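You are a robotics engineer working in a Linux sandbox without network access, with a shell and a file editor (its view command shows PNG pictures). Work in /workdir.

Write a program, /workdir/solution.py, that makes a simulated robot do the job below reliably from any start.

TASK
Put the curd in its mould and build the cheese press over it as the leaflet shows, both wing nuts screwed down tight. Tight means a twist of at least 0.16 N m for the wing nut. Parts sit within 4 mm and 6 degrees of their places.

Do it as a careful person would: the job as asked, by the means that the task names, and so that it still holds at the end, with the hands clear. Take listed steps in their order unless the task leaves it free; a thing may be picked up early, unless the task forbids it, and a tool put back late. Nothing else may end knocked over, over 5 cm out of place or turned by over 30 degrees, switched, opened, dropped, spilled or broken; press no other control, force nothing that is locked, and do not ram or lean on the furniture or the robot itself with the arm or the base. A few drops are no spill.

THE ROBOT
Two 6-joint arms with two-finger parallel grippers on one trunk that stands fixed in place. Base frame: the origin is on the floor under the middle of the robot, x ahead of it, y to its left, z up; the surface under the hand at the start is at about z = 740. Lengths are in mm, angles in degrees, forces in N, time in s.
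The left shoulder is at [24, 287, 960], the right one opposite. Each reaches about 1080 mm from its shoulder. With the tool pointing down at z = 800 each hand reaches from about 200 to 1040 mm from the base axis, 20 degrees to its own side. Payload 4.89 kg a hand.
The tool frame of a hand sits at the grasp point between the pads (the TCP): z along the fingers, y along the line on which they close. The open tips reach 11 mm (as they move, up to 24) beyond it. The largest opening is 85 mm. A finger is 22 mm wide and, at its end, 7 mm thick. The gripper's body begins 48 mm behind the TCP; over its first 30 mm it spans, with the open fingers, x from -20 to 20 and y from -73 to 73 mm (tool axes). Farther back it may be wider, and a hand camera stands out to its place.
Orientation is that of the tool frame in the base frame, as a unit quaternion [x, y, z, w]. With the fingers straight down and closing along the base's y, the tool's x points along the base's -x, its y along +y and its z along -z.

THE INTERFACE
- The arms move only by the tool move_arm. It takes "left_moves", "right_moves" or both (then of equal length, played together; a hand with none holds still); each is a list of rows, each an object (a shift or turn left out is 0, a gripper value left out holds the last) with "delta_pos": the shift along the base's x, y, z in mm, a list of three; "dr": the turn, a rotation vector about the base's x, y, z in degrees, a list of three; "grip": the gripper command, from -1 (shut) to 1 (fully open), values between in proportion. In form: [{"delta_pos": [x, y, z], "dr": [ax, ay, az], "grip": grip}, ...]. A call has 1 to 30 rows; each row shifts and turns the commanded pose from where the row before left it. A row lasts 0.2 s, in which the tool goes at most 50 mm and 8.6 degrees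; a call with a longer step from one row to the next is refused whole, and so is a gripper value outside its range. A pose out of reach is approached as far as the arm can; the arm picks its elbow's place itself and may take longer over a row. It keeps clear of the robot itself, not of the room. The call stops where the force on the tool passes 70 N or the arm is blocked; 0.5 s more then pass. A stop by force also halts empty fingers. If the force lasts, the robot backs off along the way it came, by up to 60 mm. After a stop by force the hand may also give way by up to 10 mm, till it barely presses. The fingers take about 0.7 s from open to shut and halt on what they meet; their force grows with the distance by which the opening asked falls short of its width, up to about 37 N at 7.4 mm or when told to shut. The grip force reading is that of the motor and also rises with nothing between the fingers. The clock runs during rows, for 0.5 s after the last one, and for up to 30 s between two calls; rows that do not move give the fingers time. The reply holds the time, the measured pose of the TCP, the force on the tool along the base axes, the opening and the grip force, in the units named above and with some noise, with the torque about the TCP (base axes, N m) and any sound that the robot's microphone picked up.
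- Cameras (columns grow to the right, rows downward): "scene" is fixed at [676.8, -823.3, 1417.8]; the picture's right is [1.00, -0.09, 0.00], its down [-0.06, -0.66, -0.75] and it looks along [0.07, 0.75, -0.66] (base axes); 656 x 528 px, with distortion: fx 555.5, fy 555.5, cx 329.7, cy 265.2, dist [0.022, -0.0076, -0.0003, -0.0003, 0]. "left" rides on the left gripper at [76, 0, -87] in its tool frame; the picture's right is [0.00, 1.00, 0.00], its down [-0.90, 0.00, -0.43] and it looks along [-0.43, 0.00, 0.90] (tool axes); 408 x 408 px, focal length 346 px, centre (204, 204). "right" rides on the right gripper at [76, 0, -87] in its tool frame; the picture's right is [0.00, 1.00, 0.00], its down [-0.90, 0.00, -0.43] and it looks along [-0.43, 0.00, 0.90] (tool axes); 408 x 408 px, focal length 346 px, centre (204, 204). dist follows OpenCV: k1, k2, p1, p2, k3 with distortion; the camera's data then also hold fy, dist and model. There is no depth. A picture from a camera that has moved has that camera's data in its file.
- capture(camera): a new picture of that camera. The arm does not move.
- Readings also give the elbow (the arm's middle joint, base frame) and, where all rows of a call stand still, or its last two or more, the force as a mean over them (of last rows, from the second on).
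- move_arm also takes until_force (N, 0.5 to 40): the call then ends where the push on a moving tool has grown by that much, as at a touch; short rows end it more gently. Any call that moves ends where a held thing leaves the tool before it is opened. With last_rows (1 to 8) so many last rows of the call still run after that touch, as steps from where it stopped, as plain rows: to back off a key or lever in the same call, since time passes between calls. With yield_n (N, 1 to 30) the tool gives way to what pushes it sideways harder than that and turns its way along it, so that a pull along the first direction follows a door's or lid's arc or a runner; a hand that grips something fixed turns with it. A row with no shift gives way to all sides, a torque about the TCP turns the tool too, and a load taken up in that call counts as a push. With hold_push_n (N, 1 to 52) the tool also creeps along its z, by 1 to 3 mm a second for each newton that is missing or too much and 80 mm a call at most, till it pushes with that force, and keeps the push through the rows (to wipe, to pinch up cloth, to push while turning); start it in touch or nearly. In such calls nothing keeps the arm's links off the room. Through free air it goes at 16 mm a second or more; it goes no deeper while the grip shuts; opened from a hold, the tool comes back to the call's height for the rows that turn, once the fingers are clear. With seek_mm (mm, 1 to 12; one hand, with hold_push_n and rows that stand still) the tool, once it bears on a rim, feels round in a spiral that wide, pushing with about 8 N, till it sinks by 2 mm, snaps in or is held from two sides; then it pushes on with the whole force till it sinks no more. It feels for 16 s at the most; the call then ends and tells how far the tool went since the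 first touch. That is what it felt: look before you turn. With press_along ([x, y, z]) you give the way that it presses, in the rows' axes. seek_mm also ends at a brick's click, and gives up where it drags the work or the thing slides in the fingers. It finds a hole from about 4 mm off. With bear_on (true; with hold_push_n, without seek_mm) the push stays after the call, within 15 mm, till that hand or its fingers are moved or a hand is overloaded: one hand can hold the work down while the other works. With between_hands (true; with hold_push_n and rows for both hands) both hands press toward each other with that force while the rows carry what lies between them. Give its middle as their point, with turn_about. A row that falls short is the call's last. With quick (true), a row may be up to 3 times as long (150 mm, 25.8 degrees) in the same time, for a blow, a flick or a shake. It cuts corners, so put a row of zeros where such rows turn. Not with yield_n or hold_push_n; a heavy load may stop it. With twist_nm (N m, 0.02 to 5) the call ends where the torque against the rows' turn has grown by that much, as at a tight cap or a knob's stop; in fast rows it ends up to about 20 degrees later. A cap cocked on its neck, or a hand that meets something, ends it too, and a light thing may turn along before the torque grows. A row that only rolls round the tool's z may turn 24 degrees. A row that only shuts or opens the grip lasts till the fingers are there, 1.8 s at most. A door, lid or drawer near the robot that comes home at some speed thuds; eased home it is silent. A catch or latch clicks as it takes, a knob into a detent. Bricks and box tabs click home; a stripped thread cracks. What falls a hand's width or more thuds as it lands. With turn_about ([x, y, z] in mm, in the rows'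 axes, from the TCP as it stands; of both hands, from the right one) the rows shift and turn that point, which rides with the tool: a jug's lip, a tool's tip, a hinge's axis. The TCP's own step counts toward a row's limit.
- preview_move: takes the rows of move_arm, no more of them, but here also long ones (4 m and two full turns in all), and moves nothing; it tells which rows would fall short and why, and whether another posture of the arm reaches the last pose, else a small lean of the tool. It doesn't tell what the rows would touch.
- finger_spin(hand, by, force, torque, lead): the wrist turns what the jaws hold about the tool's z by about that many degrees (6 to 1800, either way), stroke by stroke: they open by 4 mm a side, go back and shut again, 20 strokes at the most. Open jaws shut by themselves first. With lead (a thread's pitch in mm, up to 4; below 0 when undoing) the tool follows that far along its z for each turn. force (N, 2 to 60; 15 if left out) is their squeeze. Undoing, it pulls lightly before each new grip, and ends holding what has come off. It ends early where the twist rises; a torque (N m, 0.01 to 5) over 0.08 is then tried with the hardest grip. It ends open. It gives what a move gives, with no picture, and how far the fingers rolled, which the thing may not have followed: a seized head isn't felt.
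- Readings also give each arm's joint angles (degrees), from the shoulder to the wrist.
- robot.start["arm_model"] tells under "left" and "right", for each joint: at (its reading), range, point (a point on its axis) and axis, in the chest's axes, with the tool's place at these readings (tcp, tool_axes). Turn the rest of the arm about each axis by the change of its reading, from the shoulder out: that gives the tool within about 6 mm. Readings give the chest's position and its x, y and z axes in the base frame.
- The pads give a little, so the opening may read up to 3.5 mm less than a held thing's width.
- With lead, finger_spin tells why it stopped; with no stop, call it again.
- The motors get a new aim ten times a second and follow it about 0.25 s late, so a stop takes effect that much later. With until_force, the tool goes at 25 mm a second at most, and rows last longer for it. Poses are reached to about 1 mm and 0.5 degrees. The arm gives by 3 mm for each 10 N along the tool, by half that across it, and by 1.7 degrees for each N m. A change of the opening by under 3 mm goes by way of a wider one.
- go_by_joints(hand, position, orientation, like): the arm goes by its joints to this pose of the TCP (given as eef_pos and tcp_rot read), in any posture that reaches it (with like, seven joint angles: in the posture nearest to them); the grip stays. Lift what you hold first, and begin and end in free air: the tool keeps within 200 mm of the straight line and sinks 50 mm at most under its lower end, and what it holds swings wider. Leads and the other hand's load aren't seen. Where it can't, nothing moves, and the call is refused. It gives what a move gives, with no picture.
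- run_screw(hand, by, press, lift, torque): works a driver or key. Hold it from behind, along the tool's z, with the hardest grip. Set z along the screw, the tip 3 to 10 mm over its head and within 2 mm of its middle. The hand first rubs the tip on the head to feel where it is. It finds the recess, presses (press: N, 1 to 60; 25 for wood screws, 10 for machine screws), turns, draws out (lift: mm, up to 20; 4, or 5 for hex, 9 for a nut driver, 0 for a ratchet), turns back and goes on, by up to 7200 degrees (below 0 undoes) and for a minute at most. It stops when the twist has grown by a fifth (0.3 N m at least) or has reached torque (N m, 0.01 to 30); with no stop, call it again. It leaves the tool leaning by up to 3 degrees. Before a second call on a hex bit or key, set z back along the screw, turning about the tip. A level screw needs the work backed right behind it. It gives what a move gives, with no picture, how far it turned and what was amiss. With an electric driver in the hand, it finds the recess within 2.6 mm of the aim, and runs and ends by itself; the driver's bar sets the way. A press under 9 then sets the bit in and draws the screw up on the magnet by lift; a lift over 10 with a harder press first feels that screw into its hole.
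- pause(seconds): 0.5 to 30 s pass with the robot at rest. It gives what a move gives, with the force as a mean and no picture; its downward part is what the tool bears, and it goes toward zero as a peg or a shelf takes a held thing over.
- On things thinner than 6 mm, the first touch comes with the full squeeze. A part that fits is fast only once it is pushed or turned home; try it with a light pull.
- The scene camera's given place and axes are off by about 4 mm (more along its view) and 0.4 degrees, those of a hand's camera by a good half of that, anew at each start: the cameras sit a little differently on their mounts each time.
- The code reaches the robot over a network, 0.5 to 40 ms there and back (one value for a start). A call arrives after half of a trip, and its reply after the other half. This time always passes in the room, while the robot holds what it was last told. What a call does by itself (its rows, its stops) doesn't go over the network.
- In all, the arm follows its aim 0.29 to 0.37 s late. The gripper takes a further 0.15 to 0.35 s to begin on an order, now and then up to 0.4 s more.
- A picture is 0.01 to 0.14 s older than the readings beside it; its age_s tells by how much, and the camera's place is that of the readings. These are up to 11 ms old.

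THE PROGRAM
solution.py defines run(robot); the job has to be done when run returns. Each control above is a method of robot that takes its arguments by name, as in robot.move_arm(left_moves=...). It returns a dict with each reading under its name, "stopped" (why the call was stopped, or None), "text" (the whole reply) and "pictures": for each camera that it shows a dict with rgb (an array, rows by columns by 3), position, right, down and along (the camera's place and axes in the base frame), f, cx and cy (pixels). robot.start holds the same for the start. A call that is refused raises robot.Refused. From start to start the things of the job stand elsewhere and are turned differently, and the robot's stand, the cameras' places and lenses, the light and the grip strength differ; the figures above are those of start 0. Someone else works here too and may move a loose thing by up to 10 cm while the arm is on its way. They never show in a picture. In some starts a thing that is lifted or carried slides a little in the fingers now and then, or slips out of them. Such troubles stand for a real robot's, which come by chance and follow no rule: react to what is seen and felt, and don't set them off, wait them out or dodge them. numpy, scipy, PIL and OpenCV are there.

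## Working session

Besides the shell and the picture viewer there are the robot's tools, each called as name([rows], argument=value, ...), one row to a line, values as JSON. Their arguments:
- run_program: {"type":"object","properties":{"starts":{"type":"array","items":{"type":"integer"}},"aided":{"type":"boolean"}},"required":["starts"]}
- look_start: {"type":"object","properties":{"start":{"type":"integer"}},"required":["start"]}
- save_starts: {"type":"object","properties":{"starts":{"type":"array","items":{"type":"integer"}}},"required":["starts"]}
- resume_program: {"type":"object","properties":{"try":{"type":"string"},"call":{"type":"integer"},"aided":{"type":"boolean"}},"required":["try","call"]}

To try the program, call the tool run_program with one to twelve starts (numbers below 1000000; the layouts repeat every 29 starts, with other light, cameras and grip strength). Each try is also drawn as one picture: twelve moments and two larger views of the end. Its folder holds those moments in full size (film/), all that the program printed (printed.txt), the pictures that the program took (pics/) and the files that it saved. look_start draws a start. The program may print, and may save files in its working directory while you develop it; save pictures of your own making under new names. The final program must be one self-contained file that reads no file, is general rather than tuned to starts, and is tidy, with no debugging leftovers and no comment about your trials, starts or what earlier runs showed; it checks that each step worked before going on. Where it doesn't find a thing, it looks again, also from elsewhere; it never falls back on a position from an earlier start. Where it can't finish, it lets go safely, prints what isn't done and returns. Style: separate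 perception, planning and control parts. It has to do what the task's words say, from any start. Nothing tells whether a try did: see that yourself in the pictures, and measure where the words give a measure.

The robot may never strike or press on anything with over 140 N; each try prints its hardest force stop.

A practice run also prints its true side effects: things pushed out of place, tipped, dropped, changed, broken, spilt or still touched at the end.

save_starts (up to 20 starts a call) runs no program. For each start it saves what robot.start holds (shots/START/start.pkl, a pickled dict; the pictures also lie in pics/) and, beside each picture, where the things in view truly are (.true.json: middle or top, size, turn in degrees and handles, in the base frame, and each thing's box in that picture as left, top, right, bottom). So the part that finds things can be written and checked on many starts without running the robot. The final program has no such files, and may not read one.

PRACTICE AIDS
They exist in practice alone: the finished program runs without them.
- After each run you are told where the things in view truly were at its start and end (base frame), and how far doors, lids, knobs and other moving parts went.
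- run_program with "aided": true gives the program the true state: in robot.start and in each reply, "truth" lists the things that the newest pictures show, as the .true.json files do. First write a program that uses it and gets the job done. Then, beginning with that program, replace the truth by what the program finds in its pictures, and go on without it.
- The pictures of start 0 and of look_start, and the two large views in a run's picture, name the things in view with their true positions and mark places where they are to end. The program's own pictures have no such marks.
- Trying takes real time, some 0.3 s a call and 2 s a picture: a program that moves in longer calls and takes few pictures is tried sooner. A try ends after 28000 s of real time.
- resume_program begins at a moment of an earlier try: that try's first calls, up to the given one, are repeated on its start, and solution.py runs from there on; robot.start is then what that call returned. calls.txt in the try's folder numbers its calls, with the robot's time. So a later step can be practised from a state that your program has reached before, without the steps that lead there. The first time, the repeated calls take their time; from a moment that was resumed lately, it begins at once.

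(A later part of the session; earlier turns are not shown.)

run_program(starts=[5024,5025,5026,5027,5028,5029,5030,5031,5032,5033,5034,5052])

```text
start 5024: the program ran to its end; ended at 1428 s after 779 calls; force stops 0; side effects: none; picture: runs/035_start5024/film.png
truly, at the start (base frame, mm): press base middle [813.0, -10.0, 850.0], turned 15.0 degrees; whey pan middle [561.0, 151.0, 751.0], turned -45.0 degrees; cheese mould middle [654.0, 286.0, 777.0], turned 74.0 degrees; wrapped curd middle [774.0, 327.0, 767.0], turned -75.0 degrees; follower disc middle [598.0, 422.0, 756.0], turned 6.0 degrees; blue pusher middle [883.0, 320.0, 758.0], turned 35.0 degrees; press bar middle [785.0, -270.0, 748.0], turned -90.0 degrees; press spring middle [629.0, 38.0, 754.0], turned -52.0 degrees; thick washer middle [660.0, -307.0, 760.0], turned -98.0 degrees; press bar middle [903.0, -289.0, 748.0], turned -133.0 degrees; press spring middle [584.0, -147.0, 754.0], turned -170.0 degrees; thick washer middle [711.0, -315.0, 760.0], turned -98.0 degrees; wing nut middle [710.0, -407.0, 761.0], turned 63.0 degrees; wing nut middle [965.0, -189.0, 751.0], turned -153.0 degrees; peg board middle [685.0, -311.0, 752.0], turned -98.0 degrees; curd saucer middle [820.0, 210.0, 748.0], turned -90.0 degrees
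truly, at the end (base frame, mm): press base middle [736.0, -22.0, 850.0], turned 20.0 degrees; whey pan middle [736.0, -22.0, 785.0], turned -68.0 degrees; cheese mould middle [736.0, -22.0, 815.0], turned 53.0 degrees; follower disc middle [735.0, -22.0, 852.0], turned -19.0 degrees; blue pusher middle [734.0, -22.0, 866.0], turned 26.0 degrees; press bar middle [735.0, -23.0, 936.0], turned -160.0 degrees; thick washer middle [662.0, -50.0, 946.0], turned -65.0 degrees; press bar middle [735.0, -22.0, 892.0], turned -160.0 degrees; thick washer middle [808.0, 5.0, 946.0], turned -70.0 degrees; wing nut middle [663.0, -49.0, 961.0], turned 172.0 degrees; wing nut middle [809.0, 5.0, 961.0], turned -43.0 degrees; peg board middle [685.0, -311.0, 752.0], turned -98.0 degrees
The pan is in its place.
The mould is in its place.
The curd is in its place.
The follower has slipped from the fingers.
The follower is in its place.
The pusher is in its place.
The bar is in its place.
The spring is in its place.
The spring is in its place.
The bar is in its place.
The washer is in its place.
The washer is in its place.
The wing nut is in its place.
The wing nut is in its place.
A wing nut holds against 0.26 N m.
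A wing nut holds against 0.27 N m.
A wing nut holds against 0.29 N m.
The press is built and tight.

start 5025: the program ran to its end; ended at 1270 s after 713 calls; force stops 0; side effects: none; picture: runs/035_start5025/film.png
truly, at the start (base frame, mm): press base middle [681.0, 72.0, 850.0], turned -178.0 degrees; whey pan middle [548.0, 268.0, 751.0], turned -69.0 degrees; cheese mould middle [574.0, 405.0, 777.0], turned 60.0 degrees; wrapped curd middle [874.0, 73.0, 767.0], turned 3.0 degrees; follower disc middle [802.0, 476.0, 756.0], turned -108.0 degrees; blue pusher middle [629.0, 562.0, 758.0], turned 163.0 degrees; press bar middle [765.0, -272.0, 748.0], turned -101.0 degrees; press spring middle [533.0, -183.0, 754.0], turned -89.0 degrees; thick washer middle [599.0, -131.0, 760.0], turned -84.0 degrees; press bar middle [916.0, -236.0, 748.0], turned -141.0 degrees; press spring middle [782.0, -187.0, 770.0], turned 56.0 degrees; thick washer middle [651.0, -126.0, 760.0], turned -84.0 degrees; wing nut middle [823.0, -51.0, 751.0], turned 112.0 degrees; wing nut middle [938.0, -174.0, 752.0], turned 152.0 degrees; peg board middle [625.0, -128.0, 752.0], turned -84.0 degrees; curd saucer middle [770.0, 310.0, 748.0], turned -90.0 degrees
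truly, at the end (base frame, mm): press base middle [681.0, 72.0, 850.0], turned -177.0 degrees; whey pan middle [681.0, 72.0, 785.0], turned -96.0 degrees; cheese mould middle [681.0, 73.0, 815.0], turned 23.0 degrees; follower disc middle [681.0, 73.0, 852.0], turned -149.0 degrees; blue pusher middle [680.0, 73.0, 866.0], turned 102.0 degrees; press bar middle [681.0, 73.0, 892.0], turned -177.0 degrees; thick washer middle [759.0, 76.0, 946.0], turned -13.0 degrees; press bar middle [682.0, 72.0, 936.0], turned -177.0 degrees; thick washer middle [604.0, 68.0, 946.0], turned -61.0 degrees; wing nut middle [759.0, 76.0, 961.0], turned 0.0 degrees; wing nut middle [603.0, 69.0, 961.0], turned -170.0 degrees
The pan is in its place.
The mould is in its place.
The curd is in its place.
The follower is in its place.
The pusher is in its place.
The bar is in its place.
The spring is in its place.
The spring is in its place.
The bar is in its place.
The washer is in its place.
The washer is in its place.
The wing nut is in its place.
The wing nut is in its place.
A wing nut holds against 0.26 N m.
A wing nut holds against 0.26 N m.
A wing nut holds against 0.26 N m.
The press is built and tight.

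start 5026: the program ran to its end; ended at 1341 s after 783 calls; force stops 0; side effects: none; picture: runs/035_start5026/film.png
truly, at the start (base frame, mm): press base middle [689.0, 85.0, 850.0], turned -7.0 degrees; whey pan middle [634.0, 336.0, 751.0], turned -88.0 degrees; cheese mould middle [586.0, 223.0, 777.0], turned 163.0 degrees; wrapped curd middle [881.0, 92.0, 767.0], turned -126.0 degrees; follower disc middle [834.0, 482.0, 756.0], turned -138.0 degrees; blue pusher middle [650.0, 594.0, 758.0], turned 40.0 degrees; press bar middle [775.0, -206.0, 748.0], turned -97.0 degrees; press spring middle [550.0, -21.0, 754.0], turned -61.0 degrees; thick washer middle [632.0, -152.0, 760.0], turned -98.0 degrees; press bar middle [845.0, -115.0, 748.0], turned -91.0 degrees; press spring middle [725.0, -243.0, 748.0], turned -95.0 degrees; thick washer middle [684.0, -159.0, 760.0], turned -98.0 degrees; wing nut middle [911.0, -111.0, 751.0], turned 52.0 degrees; wing nut middle [613.0, -39.0, 751.0], turned 157.0 degrees; peg board middle [658.0, -156.0, 752.0], turned -98.0 degrees; curd saucer middle [820.0, 310.0, 748.0], turned -90.0 degrees
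truly, at the end (base frame, mm): press base middle [688.0, 86.0, 850.0], turned -8.0 degrees; whey pan middle [688.0, 86.0, 785.0], turned -103.0 degrees; cheese mould middle [688.0, 86.0, 815.0], turned 132.0 degrees; follower disc middle [689.0, 87.0, 852.0], turned 171.0 degrees; blue pusher middle [689.0, 87.0, 866.0], turned -23.0 degrees; press bar middle [688.0, 85.0, 892.0], turned 172.0 degrees; press spring middle [766.0, 74.0, 914.0], turned -41.0 degrees; thick washer middle [611.0, 96.0, 946.0], turned -80.0 degrees; press bar middle [688.0, 86.0, 936.0], turned 173.0 degrees; press spring middle [611.0, 96.0, 914.0], turned -82.0 degrees; thick washer middle [765.0, 76.0, 946.0], turned -82.0 degrees; wing nut middle [765.0, 75.0, 961.0], turned 161.0 degrees; wing nut middle [610.0, 96.0, 961.0], turned 6.0 degrees
The pan is in its place.
The mould is in its place.
The curd is in its place.
The follower is in its place.
The pusher is in its place.
The bar is in its place.
The spring is in its place.
The spring is in its place.
The bar is in its place.
The washer is in its place.
The washer is in its place.
The wing nut is in its place.
The wing nut has shifted in the fingers.
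The wing nut is in its place.
A wing nut holds against 0.26 N m.
A wing nut holds against 0.27 N m.
A wing nut holds against 0.28 N m.
The press is built and tight.

start 5027: the program ran to its end; ended at 1506 s after 822 calls; force stops 0; side effects: none; picture: runs/035_start5027/film.png
truly, at the start (base frame, mm): press base middle [789.0, 51.0, 850.0], turned -89.0 degrees; whey pan middle [606.0, 137.0, 751.0], turned -25.0 degrees; cheese mould middle [712.0, 278.0, 777.0], turned -162.0 degrees; wrapped curd middle [931.0, 121.0, 767.0], turned 132.0 degrees; follower disc middle [1020.0, 410.0, 756.0], turned 50.0 degrees; blue pusher middle [1028.0, 257.0, 758.0], turned -133.0 degrees; press bar middle [837.0, -207.0, 748.0], turned -90.0 degrees; press spring middle [809.0, -83.0, 754.0], turned -101.0 degrees; thick washer middle [680.0, -198.0, 760.0], turned -103.0 degrees; press bar middle [916.0, -110.0, 748.0], turned -74.0 degrees; press spring middle [935.0, -300.0, 754.0], turned -7.0 degrees; thick washer middle [731.0, -209.0, 760.0], turned -103.0 degrees; wing nut middle [893.0, -213.0, 751.0], turned 47.0 degrees; wing nut middle [937.0, -42.0, 751.0], turned -48.0 degrees; peg board middle [705.0, -203.0, 752.0], turned -103.0 degrees; curd saucer middle [870.0, 260.0, 748.0], turned -90.0 degrees
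truly, at the end (base frame, mm): press base middle [788.0, 51.0, 850.0], turned -90.0 degrees; whey pan middle [789.0, 51.0, 785.0], turned -83.0 degrees; cheese mould middle [787.0, 51.0, 815.0], turned 168.0 degrees; follower disc middle [788.0, 51.0, 852.0], turned 19.0 degrees; blue pusher middle [787.0, 52.0, 866.0], turned -155.0 degrees; press bar middle [788.0, 51.0, 892.0], turned 90.0 degrees; press spring middle [787.0, 129.0, 914.0], turned -166.0 degrees; thick washer middle [789.0, -26.0, 946.0], turned -81.0 degrees; press bar middle [788.0, 51.0, 936.0], turned 90.0 degrees; press spring middle [789.0, -27.0, 914.0], turned 15.0 degrees; thick washer middle [787.0, 129.0, 946.0], turned -56.0 degrees; wing nut middle [789.0, -27.0, 961.0], turned 159.0 degrees; wing nut middle [788.0, 129.0, 961.0], turned 131.0 degrees
The pan is in its place.
The mould is in its place.
The curd is in its place.
The follower is in its place.
The pusher is in its place.
The bar is in its place.
The spring is in its place.
The spring is in its place.
The bar is in its place.
The washer is in its place.
The washer is in its place.
The wing nut is in its place.
The wing nut is in its place.
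A wing nut holds against 0.30 N m.
A wing nut holds against 0.28 N m.
A wing nut holds against 0.29 N m.
The press is built and tight.

start 5028: the program ran to its end; ended at 1286 s after 726 calls; force stops 0; side effects: none; picture: runs/035_start5028/film.png
truly, at the start (base frame, mm): press base middle [728.0, -65.0, 850.0], turned -52.0 degrees; whey pan middle [525.0, 99.0, 751.0], turned -150.0 degrees; cheese mould middle [807.0, 289.0, 777.0], turned 33.0 degrees; wrapped curd middle [669.0, 229.0, 767.0], turned 8.0 degrees; follower disc middle [619.0, 350.0, 756.0], turned 127.0 degrees; blue pusher middle [514.0, 217.0, 758.0], turned -110.0 degrees; press bar middle [800.0, -345.0, 748.0], turned -101.0 degrees; press spring middle [604.0, -467.0, 754.0], turned 86.0 degrees; thick washer middle [657.0, -311.0, 760.0], turned -96.0 degrees; press bar middle [520.0, -339.0, 748.0], turned -83.0 degrees; press spring middle [568.0, -446.0, 754.0], turned 164.0 degrees; thick washer middle [708.0, -316.0, 760.0], turned -96.0 degrees; wing nut middle [489.0, -331.0, 754.0], turned -174.0 degrees; wing nut middle [546.0, -182.0, 751.0], turned -40.0 degrees; curd saucer middle [770.0, 160.0, 748.0], turned -90.0 degrees; peg board middle [682.0, -314.0, 752.0], turned -96.0 degrees
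truly, at the end (base frame, mm): press base middle [726.0, -65.0, 850.0], turned -53.0 degrees; whey pan middle [726.0, -66.0, 785.0], turned -131.0 degrees; cheese mould middle [726.0, -66.0, 815.0], turned 7.0 degrees; follower disc middle [726.0, -66.0, 852.0], turned 100.0 degrees; blue pusher middle [726.0, -66.0, 866.0], turned -118.0 degrees; press bar middle [727.0, -66.0, 892.0], turned 127.0 degrees; press spring middle [679.0, -4.0, 914.0], turned 127.0 degrees; thick washer middle [774.0, -128.0, 946.0], turned -32.0 degrees; press bar middle [726.0, -67.0, 936.0], turned -53.0 degrees; press spring middle [773.0, -128.0, 914.0], turned -151.0 degrees; thick washer middle [680.0, -4.0, 946.0], turned 1.0 degrees; wing nut middle [773.0, -128.0, 961.0], turned -15.0 degrees; wing nut middle [679.0, -3.0, 961.0], turned -178.0 degrees; peg board middle [682.0, -314.0, 752.0], turned -96.0 degrees
The pan is in its place.
The mould is no longer where it was.
The mould is in its place.
The curd is in its place.
The follower is in its place.
The pusher is in its place.
The bar is in its place.
The spring is in its place.
The spring is in its place.
The bar is in its place.
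The washer is in its place.
The washer is in its place.
The wing nut is in its place.
The wing nut is in its place.
A wing nut holds against 0.26 N m.
A wing nut holds against 0.29 N m.
A wing nut holds against 0.25 N m.
The press is built and tight.

start 5029: the program ran to its end; ended at 1352 s after 715 calls; force stops 0; side effects: none; picture: runs/035_start5029/film.png
truly, at the start (base frame, mm): press base middle [656.0, 43.0, 850.0], turned -131.0 degrees; whey pan middle [638.0, 255.0, 751.0], turned 92.0 degrees; wrapped curd middle [927.0, 43.0, 767.0], turned 45.0 degrees; follower disc middle [809.0, 408.0, 756.0], turned -13.0 degrees; blue pusher middle [599.0, 369.0, 758.0], turned -16.0 degrees; press bar middle [647.0, -354.0, 748.0], turned -5.0 degrees; press spring middle [851.0, 43.0, 754.0], turned 126.0 degrees; thick washer middle [644.0, -201.0, 760.0], turned -100.0 degrees; press bar middle [932.0, -314.0, 748.0], turned -105.0 degrees; press spring middle [844.0, -165.0, 754.0], turned -158.0 degrees; thick washer middle [695.0, -209.0, 760.0], turned -100.0 degrees; wing nut middle [798.0, -201.0, 751.0], turned 127.0 degrees; wing nut middle [591.0, -261.0, 751.0], turned 12.0 degrees; peg board middle [669.0, -205.0, 752.0], turned -100.0 degrees; curd saucer middle [820.0, 260.0, 748.0], turned -90.0 degrees
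truly, at the end (base frame, mm): press base middle [657.0, 41.0, 850.0], turned -130.0 degrees; whey pan middle [657.0, 43.0, 785.0], turned 111.0 degrees; cheese mould middle [658.0, 41.0, 815.0], turned 140.0 degrees; follower disc middle [657.0, 42.0, 852.0], turned -45.0 degrees; blue pusher middle [657.0, 43.0, 866.0], turned -45.0 degrees; press bar middle [658.0, 41.0, 892.0], turned 50.0 degrees; press spring middle [709.0, 101.0, 914.0], turned 122.0 degrees; thick washer middle [607.0, -17.0, 946.0], turned -14.0 degrees; press bar middle [657.0, 43.0, 936.0], turned -130.0 degrees; press spring middle [607.0, -17.0, 914.0], turned -131.0 degrees; thick washer middle [708.0, 101.0, 946.0], turned -144.0 degrees; wing nut middle [607.0, -18.0, 961.0], turned 12.0 degrees; wing nut middle [708.0, 101.0, 961.0], turned -172.0 degrees
The pan is in its place.
The mould is in its place.
The curd is in its place.
The follower is in its place.
The pusher is no longer where it was.
The pusher is in its place.
The bar is in its place.
The spring is in its place.
The spring is in its place.
The bar is in its place.
The washer is in its place.
The washer is in its place.
The wing nut is in its place.
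The wing nut is in its place.
A wing nut holds against 0.27 N m.
A wing nut holds against 0.25 N m.
A wing nut holds against 0.27 N m.
The press is built and tight.

start 5030: the program ran to its end; ended at 1798 s after 967 calls; force stops 0; side effects: none; picture: runs/035_start5030/film.png
truly, at the start (base frame, mm): press base middle [814.0, 90.0, 850.0], turned 97.0 degrees; whey pan middle [665.0, 174.0, 751.0], turned -174.0 degrees; cheese mould middle [706.0, 298.0, 777.0], turned 102.0 degrees; wrapped curd middle [812.0, 257.0, 767.0], turned -110.0 degrees; follower disc middle [685.0, 403.0, 756.0], turned 34.0 degrees; blue pusher middle [720.0, 517.0, 758.0], turned 15.0 degrees; press bar middle [884.0, -177.0, 748.0], turned -86.0 degrees; press spring middle [1015.0, 97.0, 754.0], turned -71.0 degrees; thick washer middle [747.0, -206.0, 760.0], turned -97.0 degrees; press bar middle [958.0, -223.0, 748.0], turned 93.0 degrees; press spring middle [870.0, -116.0, 770.0], turned -160.0 degrees; thick washer middle [799.0, -213.0, 760.0], turned -97.0 degrees; wing nut middle [953.0, -73.0, 751.0], turned -163.0 degrees; wing nut middle [669.0, -285.0, 751.0], turned -14.0 degrees; peg board middle [773.0, -209.0, 752.0], turned -97.0 degrees
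truly, at the end (base frame, mm): press base middle [813.0, 101.0, 850.0], turned 96.0 degrees; whey pan middle [813.0, 100.0, 785.0], turned 128.0 degrees; cheese mould middle [814.0, 101.0, 815.0], turned 72.0 degrees; follower disc middle [813.0, 102.0, 852.0], turned 3.0 degrees; blue pusher middle [812.0, 102.0, 866.0], turned -21.0 degrees; press bar middle [813.0, 101.0, 936.0], turned -84.0 degrees; thick washer middle [822.0, 23.0, 946.0], turned -44.0 degrees; press bar middle [814.0, 101.0, 892.0], turned 96.0 degrees; thick washer middle [805.0, 179.0, 946.0], turned -24.0 degrees; wing nut middle [822.0, 23.0, 961.0], turned -50.0 degrees; wing nut middle [805.0, 179.0, 961.0], turned 141.0 degrees
The pan is in its place.
The mould is in its place.
The curd is in its place.
The follower is in its place.
The pusher is in its place.
The bar is in its place.
The spring is in its place.
The spring is in its place.
The bar is in its place.
The washer is in its place.
The washer is in its place.
The wing nut is in its place.
The wing nut is in its place.
A wing nut holds against 0.25 N m.
A wing nut holds against 0.28 N m.
A wing nut holds against 0.28 N m.
The press is built and tight.

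start 5031: the program ran to its end; ended at 1732 s after 917 calls; force stops 0; side effects: none; picture: runs/035_start5031/film.png
truly, at the start (base frame, mm): press base middle [852.0, 127.0, 850.0], turned -167.0 degrees; whey pan middle [736.0, 287.0, 751.0], turned -176.0 degrees; cheese mould middle [753.0, 472.0, 777.0], turned 175.0 degrees; wrapped curd middle [870.0, 263.0, 767.0], turned -70.0 degrees; follower disc middle [717.0, 573.0, 756.0], turned 156.0 degrees; blue pusher middle [935.0, 485.0, 758.0], turned 119.0 degrees; press bar middle [856.0, -86.0, 748.0], turned -86.0 degrees; press spring middle [727.0, -262.0, 754.0], turned 5.0 degrees; thick washer middle [730.0, -93.0, 760.0], turned -93.0 degrees; press bar middle [958.0, -190.0, 748.0], turned 80.0 degrees; press spring middle [875.0, -240.0, 754.0], turned -173.0 degrees; thick washer middle [782.0, -96.0, 760.0], turned -93.0 degrees; wing nut middle [659.0, -172.0, 751.0], turned 106.0 degrees; wing nut middle [973.0, -37.0, 751.0], turned -34.0 degrees; peg board middle [756.0, -94.0, 752.0], turned -93.0 degrees
truly, at the end (base frame, mm): press base middle [792.0, 114.0, 850.0], turned -165.0 degrees; whey pan middle [792.0, 115.0, 785.0], turned 176.0 degrees; cheese mould middle [792.0, 114.0, 815.0], turned 144.0 degrees; follower disc middle [792.0, 114.0, 852.0], turned 111.0 degrees; blue pusher middle [791.0, 114.0, 866.0], turned 97.0 degrees; press bar middle [791.0, 114.0, 936.0], turned -164.0 degrees; press spring middle [867.0, 135.0, 914.0], turned 77.0 degrees; thick washer middle [867.0, 135.0, 946.0], turned -21.0 degrees; press bar middle [791.0, 114.0, 892.0], turned -164.0 degrees; press spring middle [717.0, 93.0, 914.0], turned -157.0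 degrees; thick washer middle [717.0, 93.0, 946.0], turned -86.0 degrees; wing nut middle [717.0, 94.0, 961.0], turned 2.0 degrees; wing nut middle [867.0, 135.0, 961.0], turned 144.0 degrees
The pan is in its place.
The mould is in its place.
The curd is in its place.
The mould was 2.6 mm off the middle.
The follower is in its place.
The pusher is in its place.
The bar is in its place.
The spring is in its place.
The spring is in its place.
The bar is in its place.
The washer is in its place.
The washer is in its place.
The wing nut is in its place.
The wing nut is in its place.
A wing nut holds against 0.26 N m.
A wing nut holds against 0.25 N m.
A wing nut holds against 0.30 N m.
The press is built and tight.

start 5032: the program ran to its end; ended at 1322 s after 721 calls; force stops 0; side effects: none; picture: runs/035_start5032/film.png
truly, at the start (base frame, mm): press base middle [750.0, -77.0, 850.0], turned -110.0 degrees; whey pan middle [576.0, 88.0, 751.0], turned 13.0 degrees; cheese mould middle [665.0, 396.0, 777.0], turned 109.0 degrees; wrapped curd middle [945.0, -4.0, 767.0], turned -18.0 degrees; follower disc middle [685.0, 135.0, 756.0], turned -176.0 degrees; blue pusher middle [814.0, 341.0, 758.0], turned -104.0 degrees; press bar middle [810.0, -357.0, 748.0], turned 90.0 degrees; press spring middle [590.0, -133.0, 754.0], turned -107.0 degrees; thick washer middle [658.0, -373.0, 760.0], turned -86.0 degrees; press bar middle [922.0, -192.0, 748.0], turned 110.0 degrees; press spring middle [586.0, -261.0, 754.0], turned 119.0 degrees; thick washer middle [710.0, -369.0, 760.0], turned -86.0 degrees; wing nut middle [852.0, -434.0, 751.0], turned 10.0 degrees; wing nut middle [798.0, -360.0, 767.0], turned -13.0 degrees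; peg board middle [684.0, -371.0, 752.0], turned -86.0 degrees; curd saucer middle [820.0, 160.0, 748.0], turned -90.0 degrees
truly, at the end (base frame, mm): press base middle [750.0, -76.0, 850.0], turned -110.0 degrees; whey pan middle [750.0, -77.0, 785.0], turned 2.0 degrees; cheese mould middle [750.0, -76.0, 815.0], turned 51.0 degrees; follower disc middle [750.0, -76.0, 852.0], turned 160.0 degrees; blue pusher middle [750.0, -77.0, 866.0], turned -127.0 degrees; press bar middle [750.0, -77.0, 936.0], turned -110.0 degrees; press bar middle [751.0, -77.0, 892.0], turned -110.0 degrees; peg board middle [684.0, -371.0, 752.0], turned -86.0 degrees
The pan is in its place.
The mould is in its place.
The curd is in its place.
The follower is in its place.
The pusher is in its place.
The bar is in its place.
The spring is in its place.
The spring is in its place.
The bar is in its place.
The washer is in its place.
The washer is in its place.
The wing nut is in its place.
The wing nut is in its place.
A wing nut holds against 0.28 N m.
A wing nut holds against 0.26 N m.
A wing nut holds against 0.41 N m.
The press is built and tight.

start 5033: the program ran to its end; ended at 1514 s after 795 calls; force stops 0; side effects: none; picture: runs/035_start5033/film.png
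truly, at the start (base frame, mm): press base middle [861.0, 46.0, 850.0], turned 170.0 degrees; whey pan middle [653.0, 35.0, 751.0], turned 43.0 degrees; cheese mould middle [665.0, 402.0, 777.0], turned -135.0 degrees; wrapped curd middle [799.0, 368.0, 767.0], turned 142.0 degrees; follower disc middle [731.0, 194.0, 756.0], turned -13.0 degrees; blue pusher middle [896.0, 470.0, 758.0], turned 97.0 degrees; press bar middle [654.0, -414.0, 748.0], turned 105.0 degrees; press spring middle [790.0, -402.0, 754.0], turned -52.0 degrees; thick washer middle [743.0, -214.0, 760.0], turned -93.0 degrees; press bar middle [940.0, -296.0, 748.0], turned 112.0 degrees; press spring middle [697.0, -16.0, 754.0], turned -33.0 degrees; thick washer middle [795.0, -217.0, 760.0], turned -93.0 degrees; wing nut middle [956.0, -167.0, 751.0], turned -9.0 degrees; wing nut middle [632.0, -303.0, 748.0], turned -166.0 degrees; peg board middle [769.0, -216.0, 752.0], turned -93.0 degrees; curd saucer middle [870.0, 210.0, 748.0], turned -90.0 degrees
truly, at the end (base frame, mm): press base middle [770.0, 88.0, 850.0], turned -179.0 degrees; whey pan middle [769.0, 88.0, 785.0], turned 34.0 degrees; cheese mould middle [769.0, 88.0, 815.0], turned 179.0 degrees; follower disc middle [769.0, 88.0, 852.0], turned -12.0 degrees; blue pusher middle [769.0, 88.0, 866.0], turned 61.0 degrees; press bar middle [769.0, 89.0, 936.0], turned -179.0 degrees; press spring middle [692.0, 87.0, 914.0], turned -22.0 degrees; thick washer middle [692.0, 87.0, 946.0], turned -74.0 degrees; press bar middle [770.0, 88.0, 892.0], turned -179.0 degrees; press spring middle [847.0, 90.0, 914.0], turned -32.0 degrees; thick washer middle [848.0, 89.0, 946.0], turned -76.0 degrees; wing nut middle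 [848.0, 89.0, 961.0], turned 136.0 degrees; wing nut middle [692.0, 87.0, 961.0], turned 9.0 degrees
The pan is in its place.
The mould is in its place.
The curd is in its place.
The follower is in its place.
The pusher is in its place.
The bar is in its place.
The spring is in its place.
The spring is in its place.
The wing nut did not sit right in the fingers.
The bar is in its place.
The washer is in its place.
The washer is in its place.
The wing nut is in its place.
The wing nut is in its place.
A wing nut holds against 0.25 N m.
A wing nut holds against 0.27 N m.
A wing nut holds against 0.28 N m.
The press is built and tight.

start 5034: the program ran to its end; ended at 1553 s after 800 calls; force stops 0; side effects: none; picture: runs/035_start5034/film.png
truly, at the start (base frame, mm): press base middle [833.0, 129.0, 850.0], turned -118.0 degrees; whey pan middle [616.0, 408.0, 751.0], turned 157.0 degrees; cheese mould middle [658.0, 568.0, 777.0], turned 35.0 degrees; wrapped curd middle [651.0, 235.0, 767.0], turned 27.0 degrees; follower disc middle [851.0, 559.0, 756.0], turned 112.0 degrees; blue pusher middle [759.0, 399.0, 758.0], turned 59.0 degrees; press bar middle [867.0, -279.0, 748.0], turned 34.0 degrees; press spring middle [813.0, -116.0, 754.0], turned -170.0 degrees; thick washer middle [738.0, -166.0, 760.0], turned -66.0 degrees; press bar middle [907.0, -113.0, 748.0], turned 75.0 degrees; press spring middle [675.0, 55.0, 754.0], turned 71.0 degrees; thick washer middle [785.0, -144.0, 760.0], turned -66.0 degrees; wing nut middle [933.0, -147.0, 752.0], turned -17.0 degrees; wing nut middle [826.0, -253.0, 752.0], turned 107.0 degrees; peg board middle [762.0, -155.0, 752.0], turned -66.0 degrees; curd saucer middle [870.0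, 360.0, 748.0], turned -90.0 degrees
truly, at the end (base frame, mm): press base middle [832.0, 131.0, 850.0], turned -120.0 degrees; whey pan middle [832.0, 131.0, 785.0], turned 154.0 degrees; cheese mould middle [831.0, 131.0, 815.0], turned 4.0 degrees; follower disc middle [831.0, 130.0, 852.0], turned 85.0 degrees; blue pusher middle [831.0, 130.0, 866.0], turned 44.0 degrees; press bar middle [832.0, 130.0, 892.0], turned -120.0 degrees; thick washer middle [793.0, 63.0, 946.0], turned -64.0 degrees; press bar middle [832.0, 130.0, 936.0], turned 60.0 degrees; press spring middle [793.0, 63.0, 914.0], turned 79.0 degrees; thick washer middle [871.0, 198.0, 946.0], turned -3.0 degrees; wing nut middle [793.0, 63.0, 961.0], turned 134.0 degrees; wing nut middle [871.0, 198.0, 961.0], turned -35.0 degrees
The pan is in its place.
The mould is in its place.
The curd is in its place.
The follower is in its place.
The pusher is in its place.
The bar is in its place.
The spring is in its place.
The spring is in its place.
The bar is in its place.
The washer is in its place.
The washer is in its place.
The wing nut is in its place.
The wing nut is in its place.
A wing nut holds against 0.27 N m.
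A wing nut holds against 0.27 N m.
A wing nut holds against 0.29 N m.
The press is built and tight.

start 5052: the program ran to its end; ended at 1660 s after 851 calls; force stops 0; side effects: none; picture: runs/035_start5052/film.png
truly, at the start (base frame, mm): press base middle [811.0, -53.0, 850.0], turned -119.0 degrees; whey pan middle [733.0, 431.0, 751.0], turned -30.0 degrees; cheese mould middle [631.0, 119.0, 777.0], turned 129.0 degrees; wrapped curd middle [637.0, -148.0, 767.0], turned -85.0 degrees; follower disc middle [734.0, 199.0, 756.0], turned 162.0 degrees; blue pusher middle [857.0, 388.0, 758.0], turned 158.0 degrees; press bar middle [880.0, -323.0, 748.0], turned 124.0 degrees; press spring middle [676.0, 32.0, 754.0], turned 85.0 degrees; thick washer middle [701.0, -307.0, 760.0], turned -88.0 degrees; press bar middle [763.0, -507.0, 748.0], turned 32.0 degrees; press spring middle [646.0, -242.0, 754.0], turned -14.0 degrees; thick washer middle [753.0, -305.0, 760.0], turned -88.0 degrees; wing nut middle [880.0, -342.0, 767.0], turned 83.0 degrees; wing nut middle [945.0, -365.0, 751.0], turned 144.0 degrees; peg board middle [727.0, -306.0, 752.0], turned -88.0 degrees; curd saucer middle [870.0, 160.0, 748.0], turned -90.0 degrees
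truly, at the end (base frame, mm): press base middle [753.0, -68.0, 850.0], turned -144.0 degrees; whey pan middle [753.0, -68.0, 785.0], turned -71.0 degrees; cheese mould middle [754.0, -67.0, 815.0], turned 124.0 degrees; follower disc middle [753.0, -67.0, 852.0], turned 139.0 degrees; blue pusher middle [753.0, -68.0, 866.0], turned 119.0 degrees; press bar middle [754.0, -68.0, 936.0], turned -145.0 degrees; thick washer middle [690.0, -112.0, 946.0], turned -114.0 degrees; press bar middle [754.0, -68.0, 892.0], turned 36.0 degrees; thick washer middle [817.0, -22.0, 946.0], turned -90.0 degrees; wing nut middle [690.0, -113.0, 961.0], turned -31.0 degrees; wing nut middle [817.0, -22.0, 961.0], turned -6.0 degrees
The pan is in its place.
The mould is in its place.
The curd is in its place.
The follower is in its place.
The mould was 3.1 mm off the middle.
The pusher is in its place.
The bar is in its place.
The spring is in its place.
The spring is in its place.
The bar is in its place.
The washer is in its place.
The washer is in its place.
The wing nut is in its place.
The wing nut is in its place.
A wing nut holds against 0.29 N m.
A wing nut holds against 0.26 N m.
A wing nut holds against 0.29 N m.
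The press is built and tight.
```

```bash
cd /workdir; cmp solution.py tmp/final_B.py && echo same; cat tmp/last.py; ls -t | head -20; python3 tmp/last.py 035 5032
```

```text
same
import sys,glob,cv2,numpy as np,re
run=sys.argv[1]; starts=sys.argv[2:]
tiles=[]
for s in starts:
    ps=sorted(glob.glob(f'runs/{run}_start{s}/pics/*.png'),key=lambda p:int(re.search(r'/(\d+)_\w+\.png',p).group(1)))
    ps=[p for p in ps if 'scene' not in p][-3:]
    row=[]
    for p in ps:
        im=cv2.imread(p); im=np.clip(255*(im/255.)**0.7,0,255).astype(np.uint8)
        cv2.putText(im,f"{s} {p.split('/')[-1]}",(4,16),0,0.5,(0,255,255),1); row.append(im)
    tiles.append(np.hstack(row))
cv2.imwrite('tmp/o.png',np.vstack(tiles))
runs
tmp
solution.py
src
ev.sh
shots
dev.py
f.sh
lg.sh
mk.sh
pics
start0
geo.py
explib.py
truth.py
mont.py
```

View /workdir/tmp/o.png

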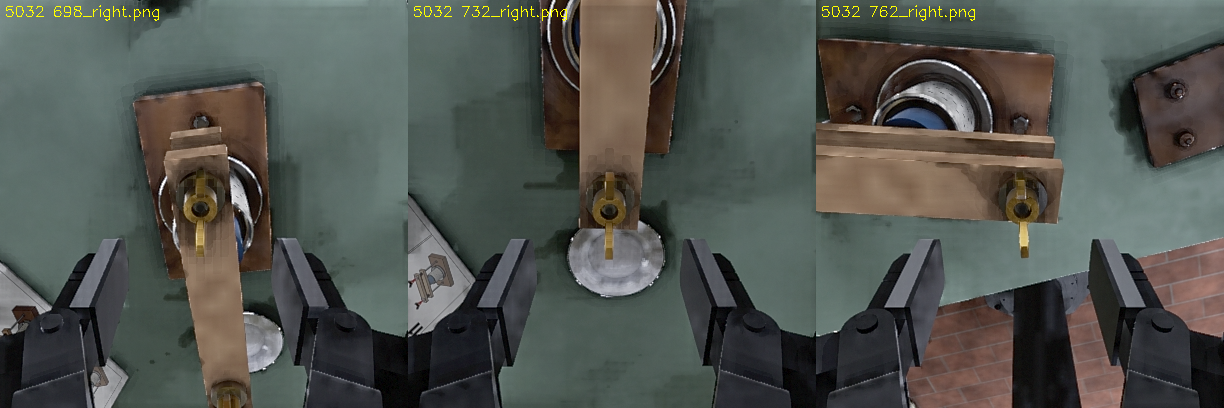

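```bash
cd /workdir; ls runs/035_start5032 runs/035_start5032/film; tail -25 runs/035_start5032/printed.txt | cut -c1-220
```

```text
runs/035_start5032:
calls.txt
film
film.png
pics
printed.txt
solution.py

runs/035_start5032/film:
00_0s.png
01_38s.png
02_86s.png
03_127s.png
04_198s.png
05_316s.png
06_441s.png
07_680s.png
08_798s.png
09_935s.png
10_1156s.png
11_1322s.png
The pan is in its place.
The mould is in its place.
The curd is in its place.
The follower is in its place.
The pusher is in its place.
The bar is in its place.
The spring is in its place.
The spring is in its place.
The bar is in its place.
The washer is in its place.
The washer is in its place.
The wing nut is in its place.
The wing nut is in its place.
A wing nut holds against 0.28 N m.
A wing nut holds against 0.26 N m.
A wing nut holds against 0.41 N m.
The press is built and tight.
```

View /workdir/runs/035_start5032/film.png

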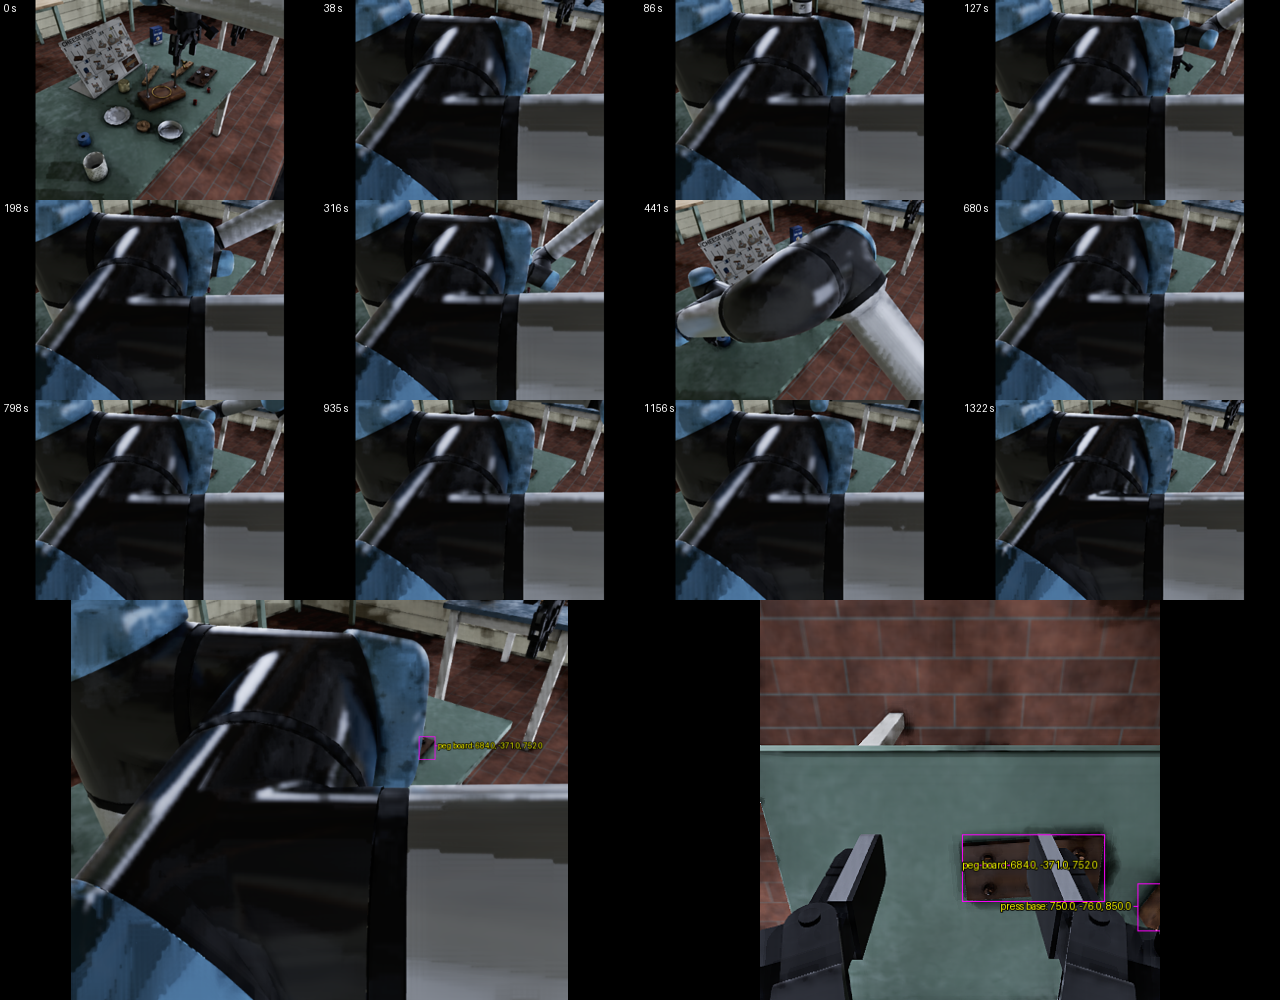

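```bash
cd /workdir; wc -l src/*
```

```text
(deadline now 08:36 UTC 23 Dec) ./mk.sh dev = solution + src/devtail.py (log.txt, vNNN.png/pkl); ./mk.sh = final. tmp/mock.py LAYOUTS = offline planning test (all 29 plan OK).
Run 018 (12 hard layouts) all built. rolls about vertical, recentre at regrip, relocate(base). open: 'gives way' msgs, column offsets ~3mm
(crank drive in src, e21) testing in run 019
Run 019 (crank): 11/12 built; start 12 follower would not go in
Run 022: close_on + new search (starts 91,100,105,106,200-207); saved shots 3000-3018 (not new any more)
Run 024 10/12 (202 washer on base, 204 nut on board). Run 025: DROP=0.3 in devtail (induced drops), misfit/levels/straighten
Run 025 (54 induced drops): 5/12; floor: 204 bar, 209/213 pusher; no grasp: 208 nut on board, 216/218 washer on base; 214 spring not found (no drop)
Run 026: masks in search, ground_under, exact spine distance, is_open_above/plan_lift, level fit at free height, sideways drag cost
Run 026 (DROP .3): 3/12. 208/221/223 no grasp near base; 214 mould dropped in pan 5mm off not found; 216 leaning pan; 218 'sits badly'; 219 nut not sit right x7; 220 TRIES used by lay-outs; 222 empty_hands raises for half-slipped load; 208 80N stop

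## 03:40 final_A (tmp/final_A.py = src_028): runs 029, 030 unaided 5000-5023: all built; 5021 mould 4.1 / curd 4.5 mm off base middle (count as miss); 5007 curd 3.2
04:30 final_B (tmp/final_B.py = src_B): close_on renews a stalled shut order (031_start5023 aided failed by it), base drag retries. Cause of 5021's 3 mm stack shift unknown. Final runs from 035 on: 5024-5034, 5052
   177 src/a_head.py
   169 src/b_cat.py
   265 src/c_see.py
   333 src/c_tfind.py
   561 src/d_plan.py
    43 src/devarm.py
    83 src/devtail.py
   128 src/e_arm.py
   625 src/f_job.py
    92 src/kin.py
    77 src/t1.py
    19 src/t2.py
    40 src/t3.py
    34 src/t4.py
    25 src/t5.py
  2671 total
```

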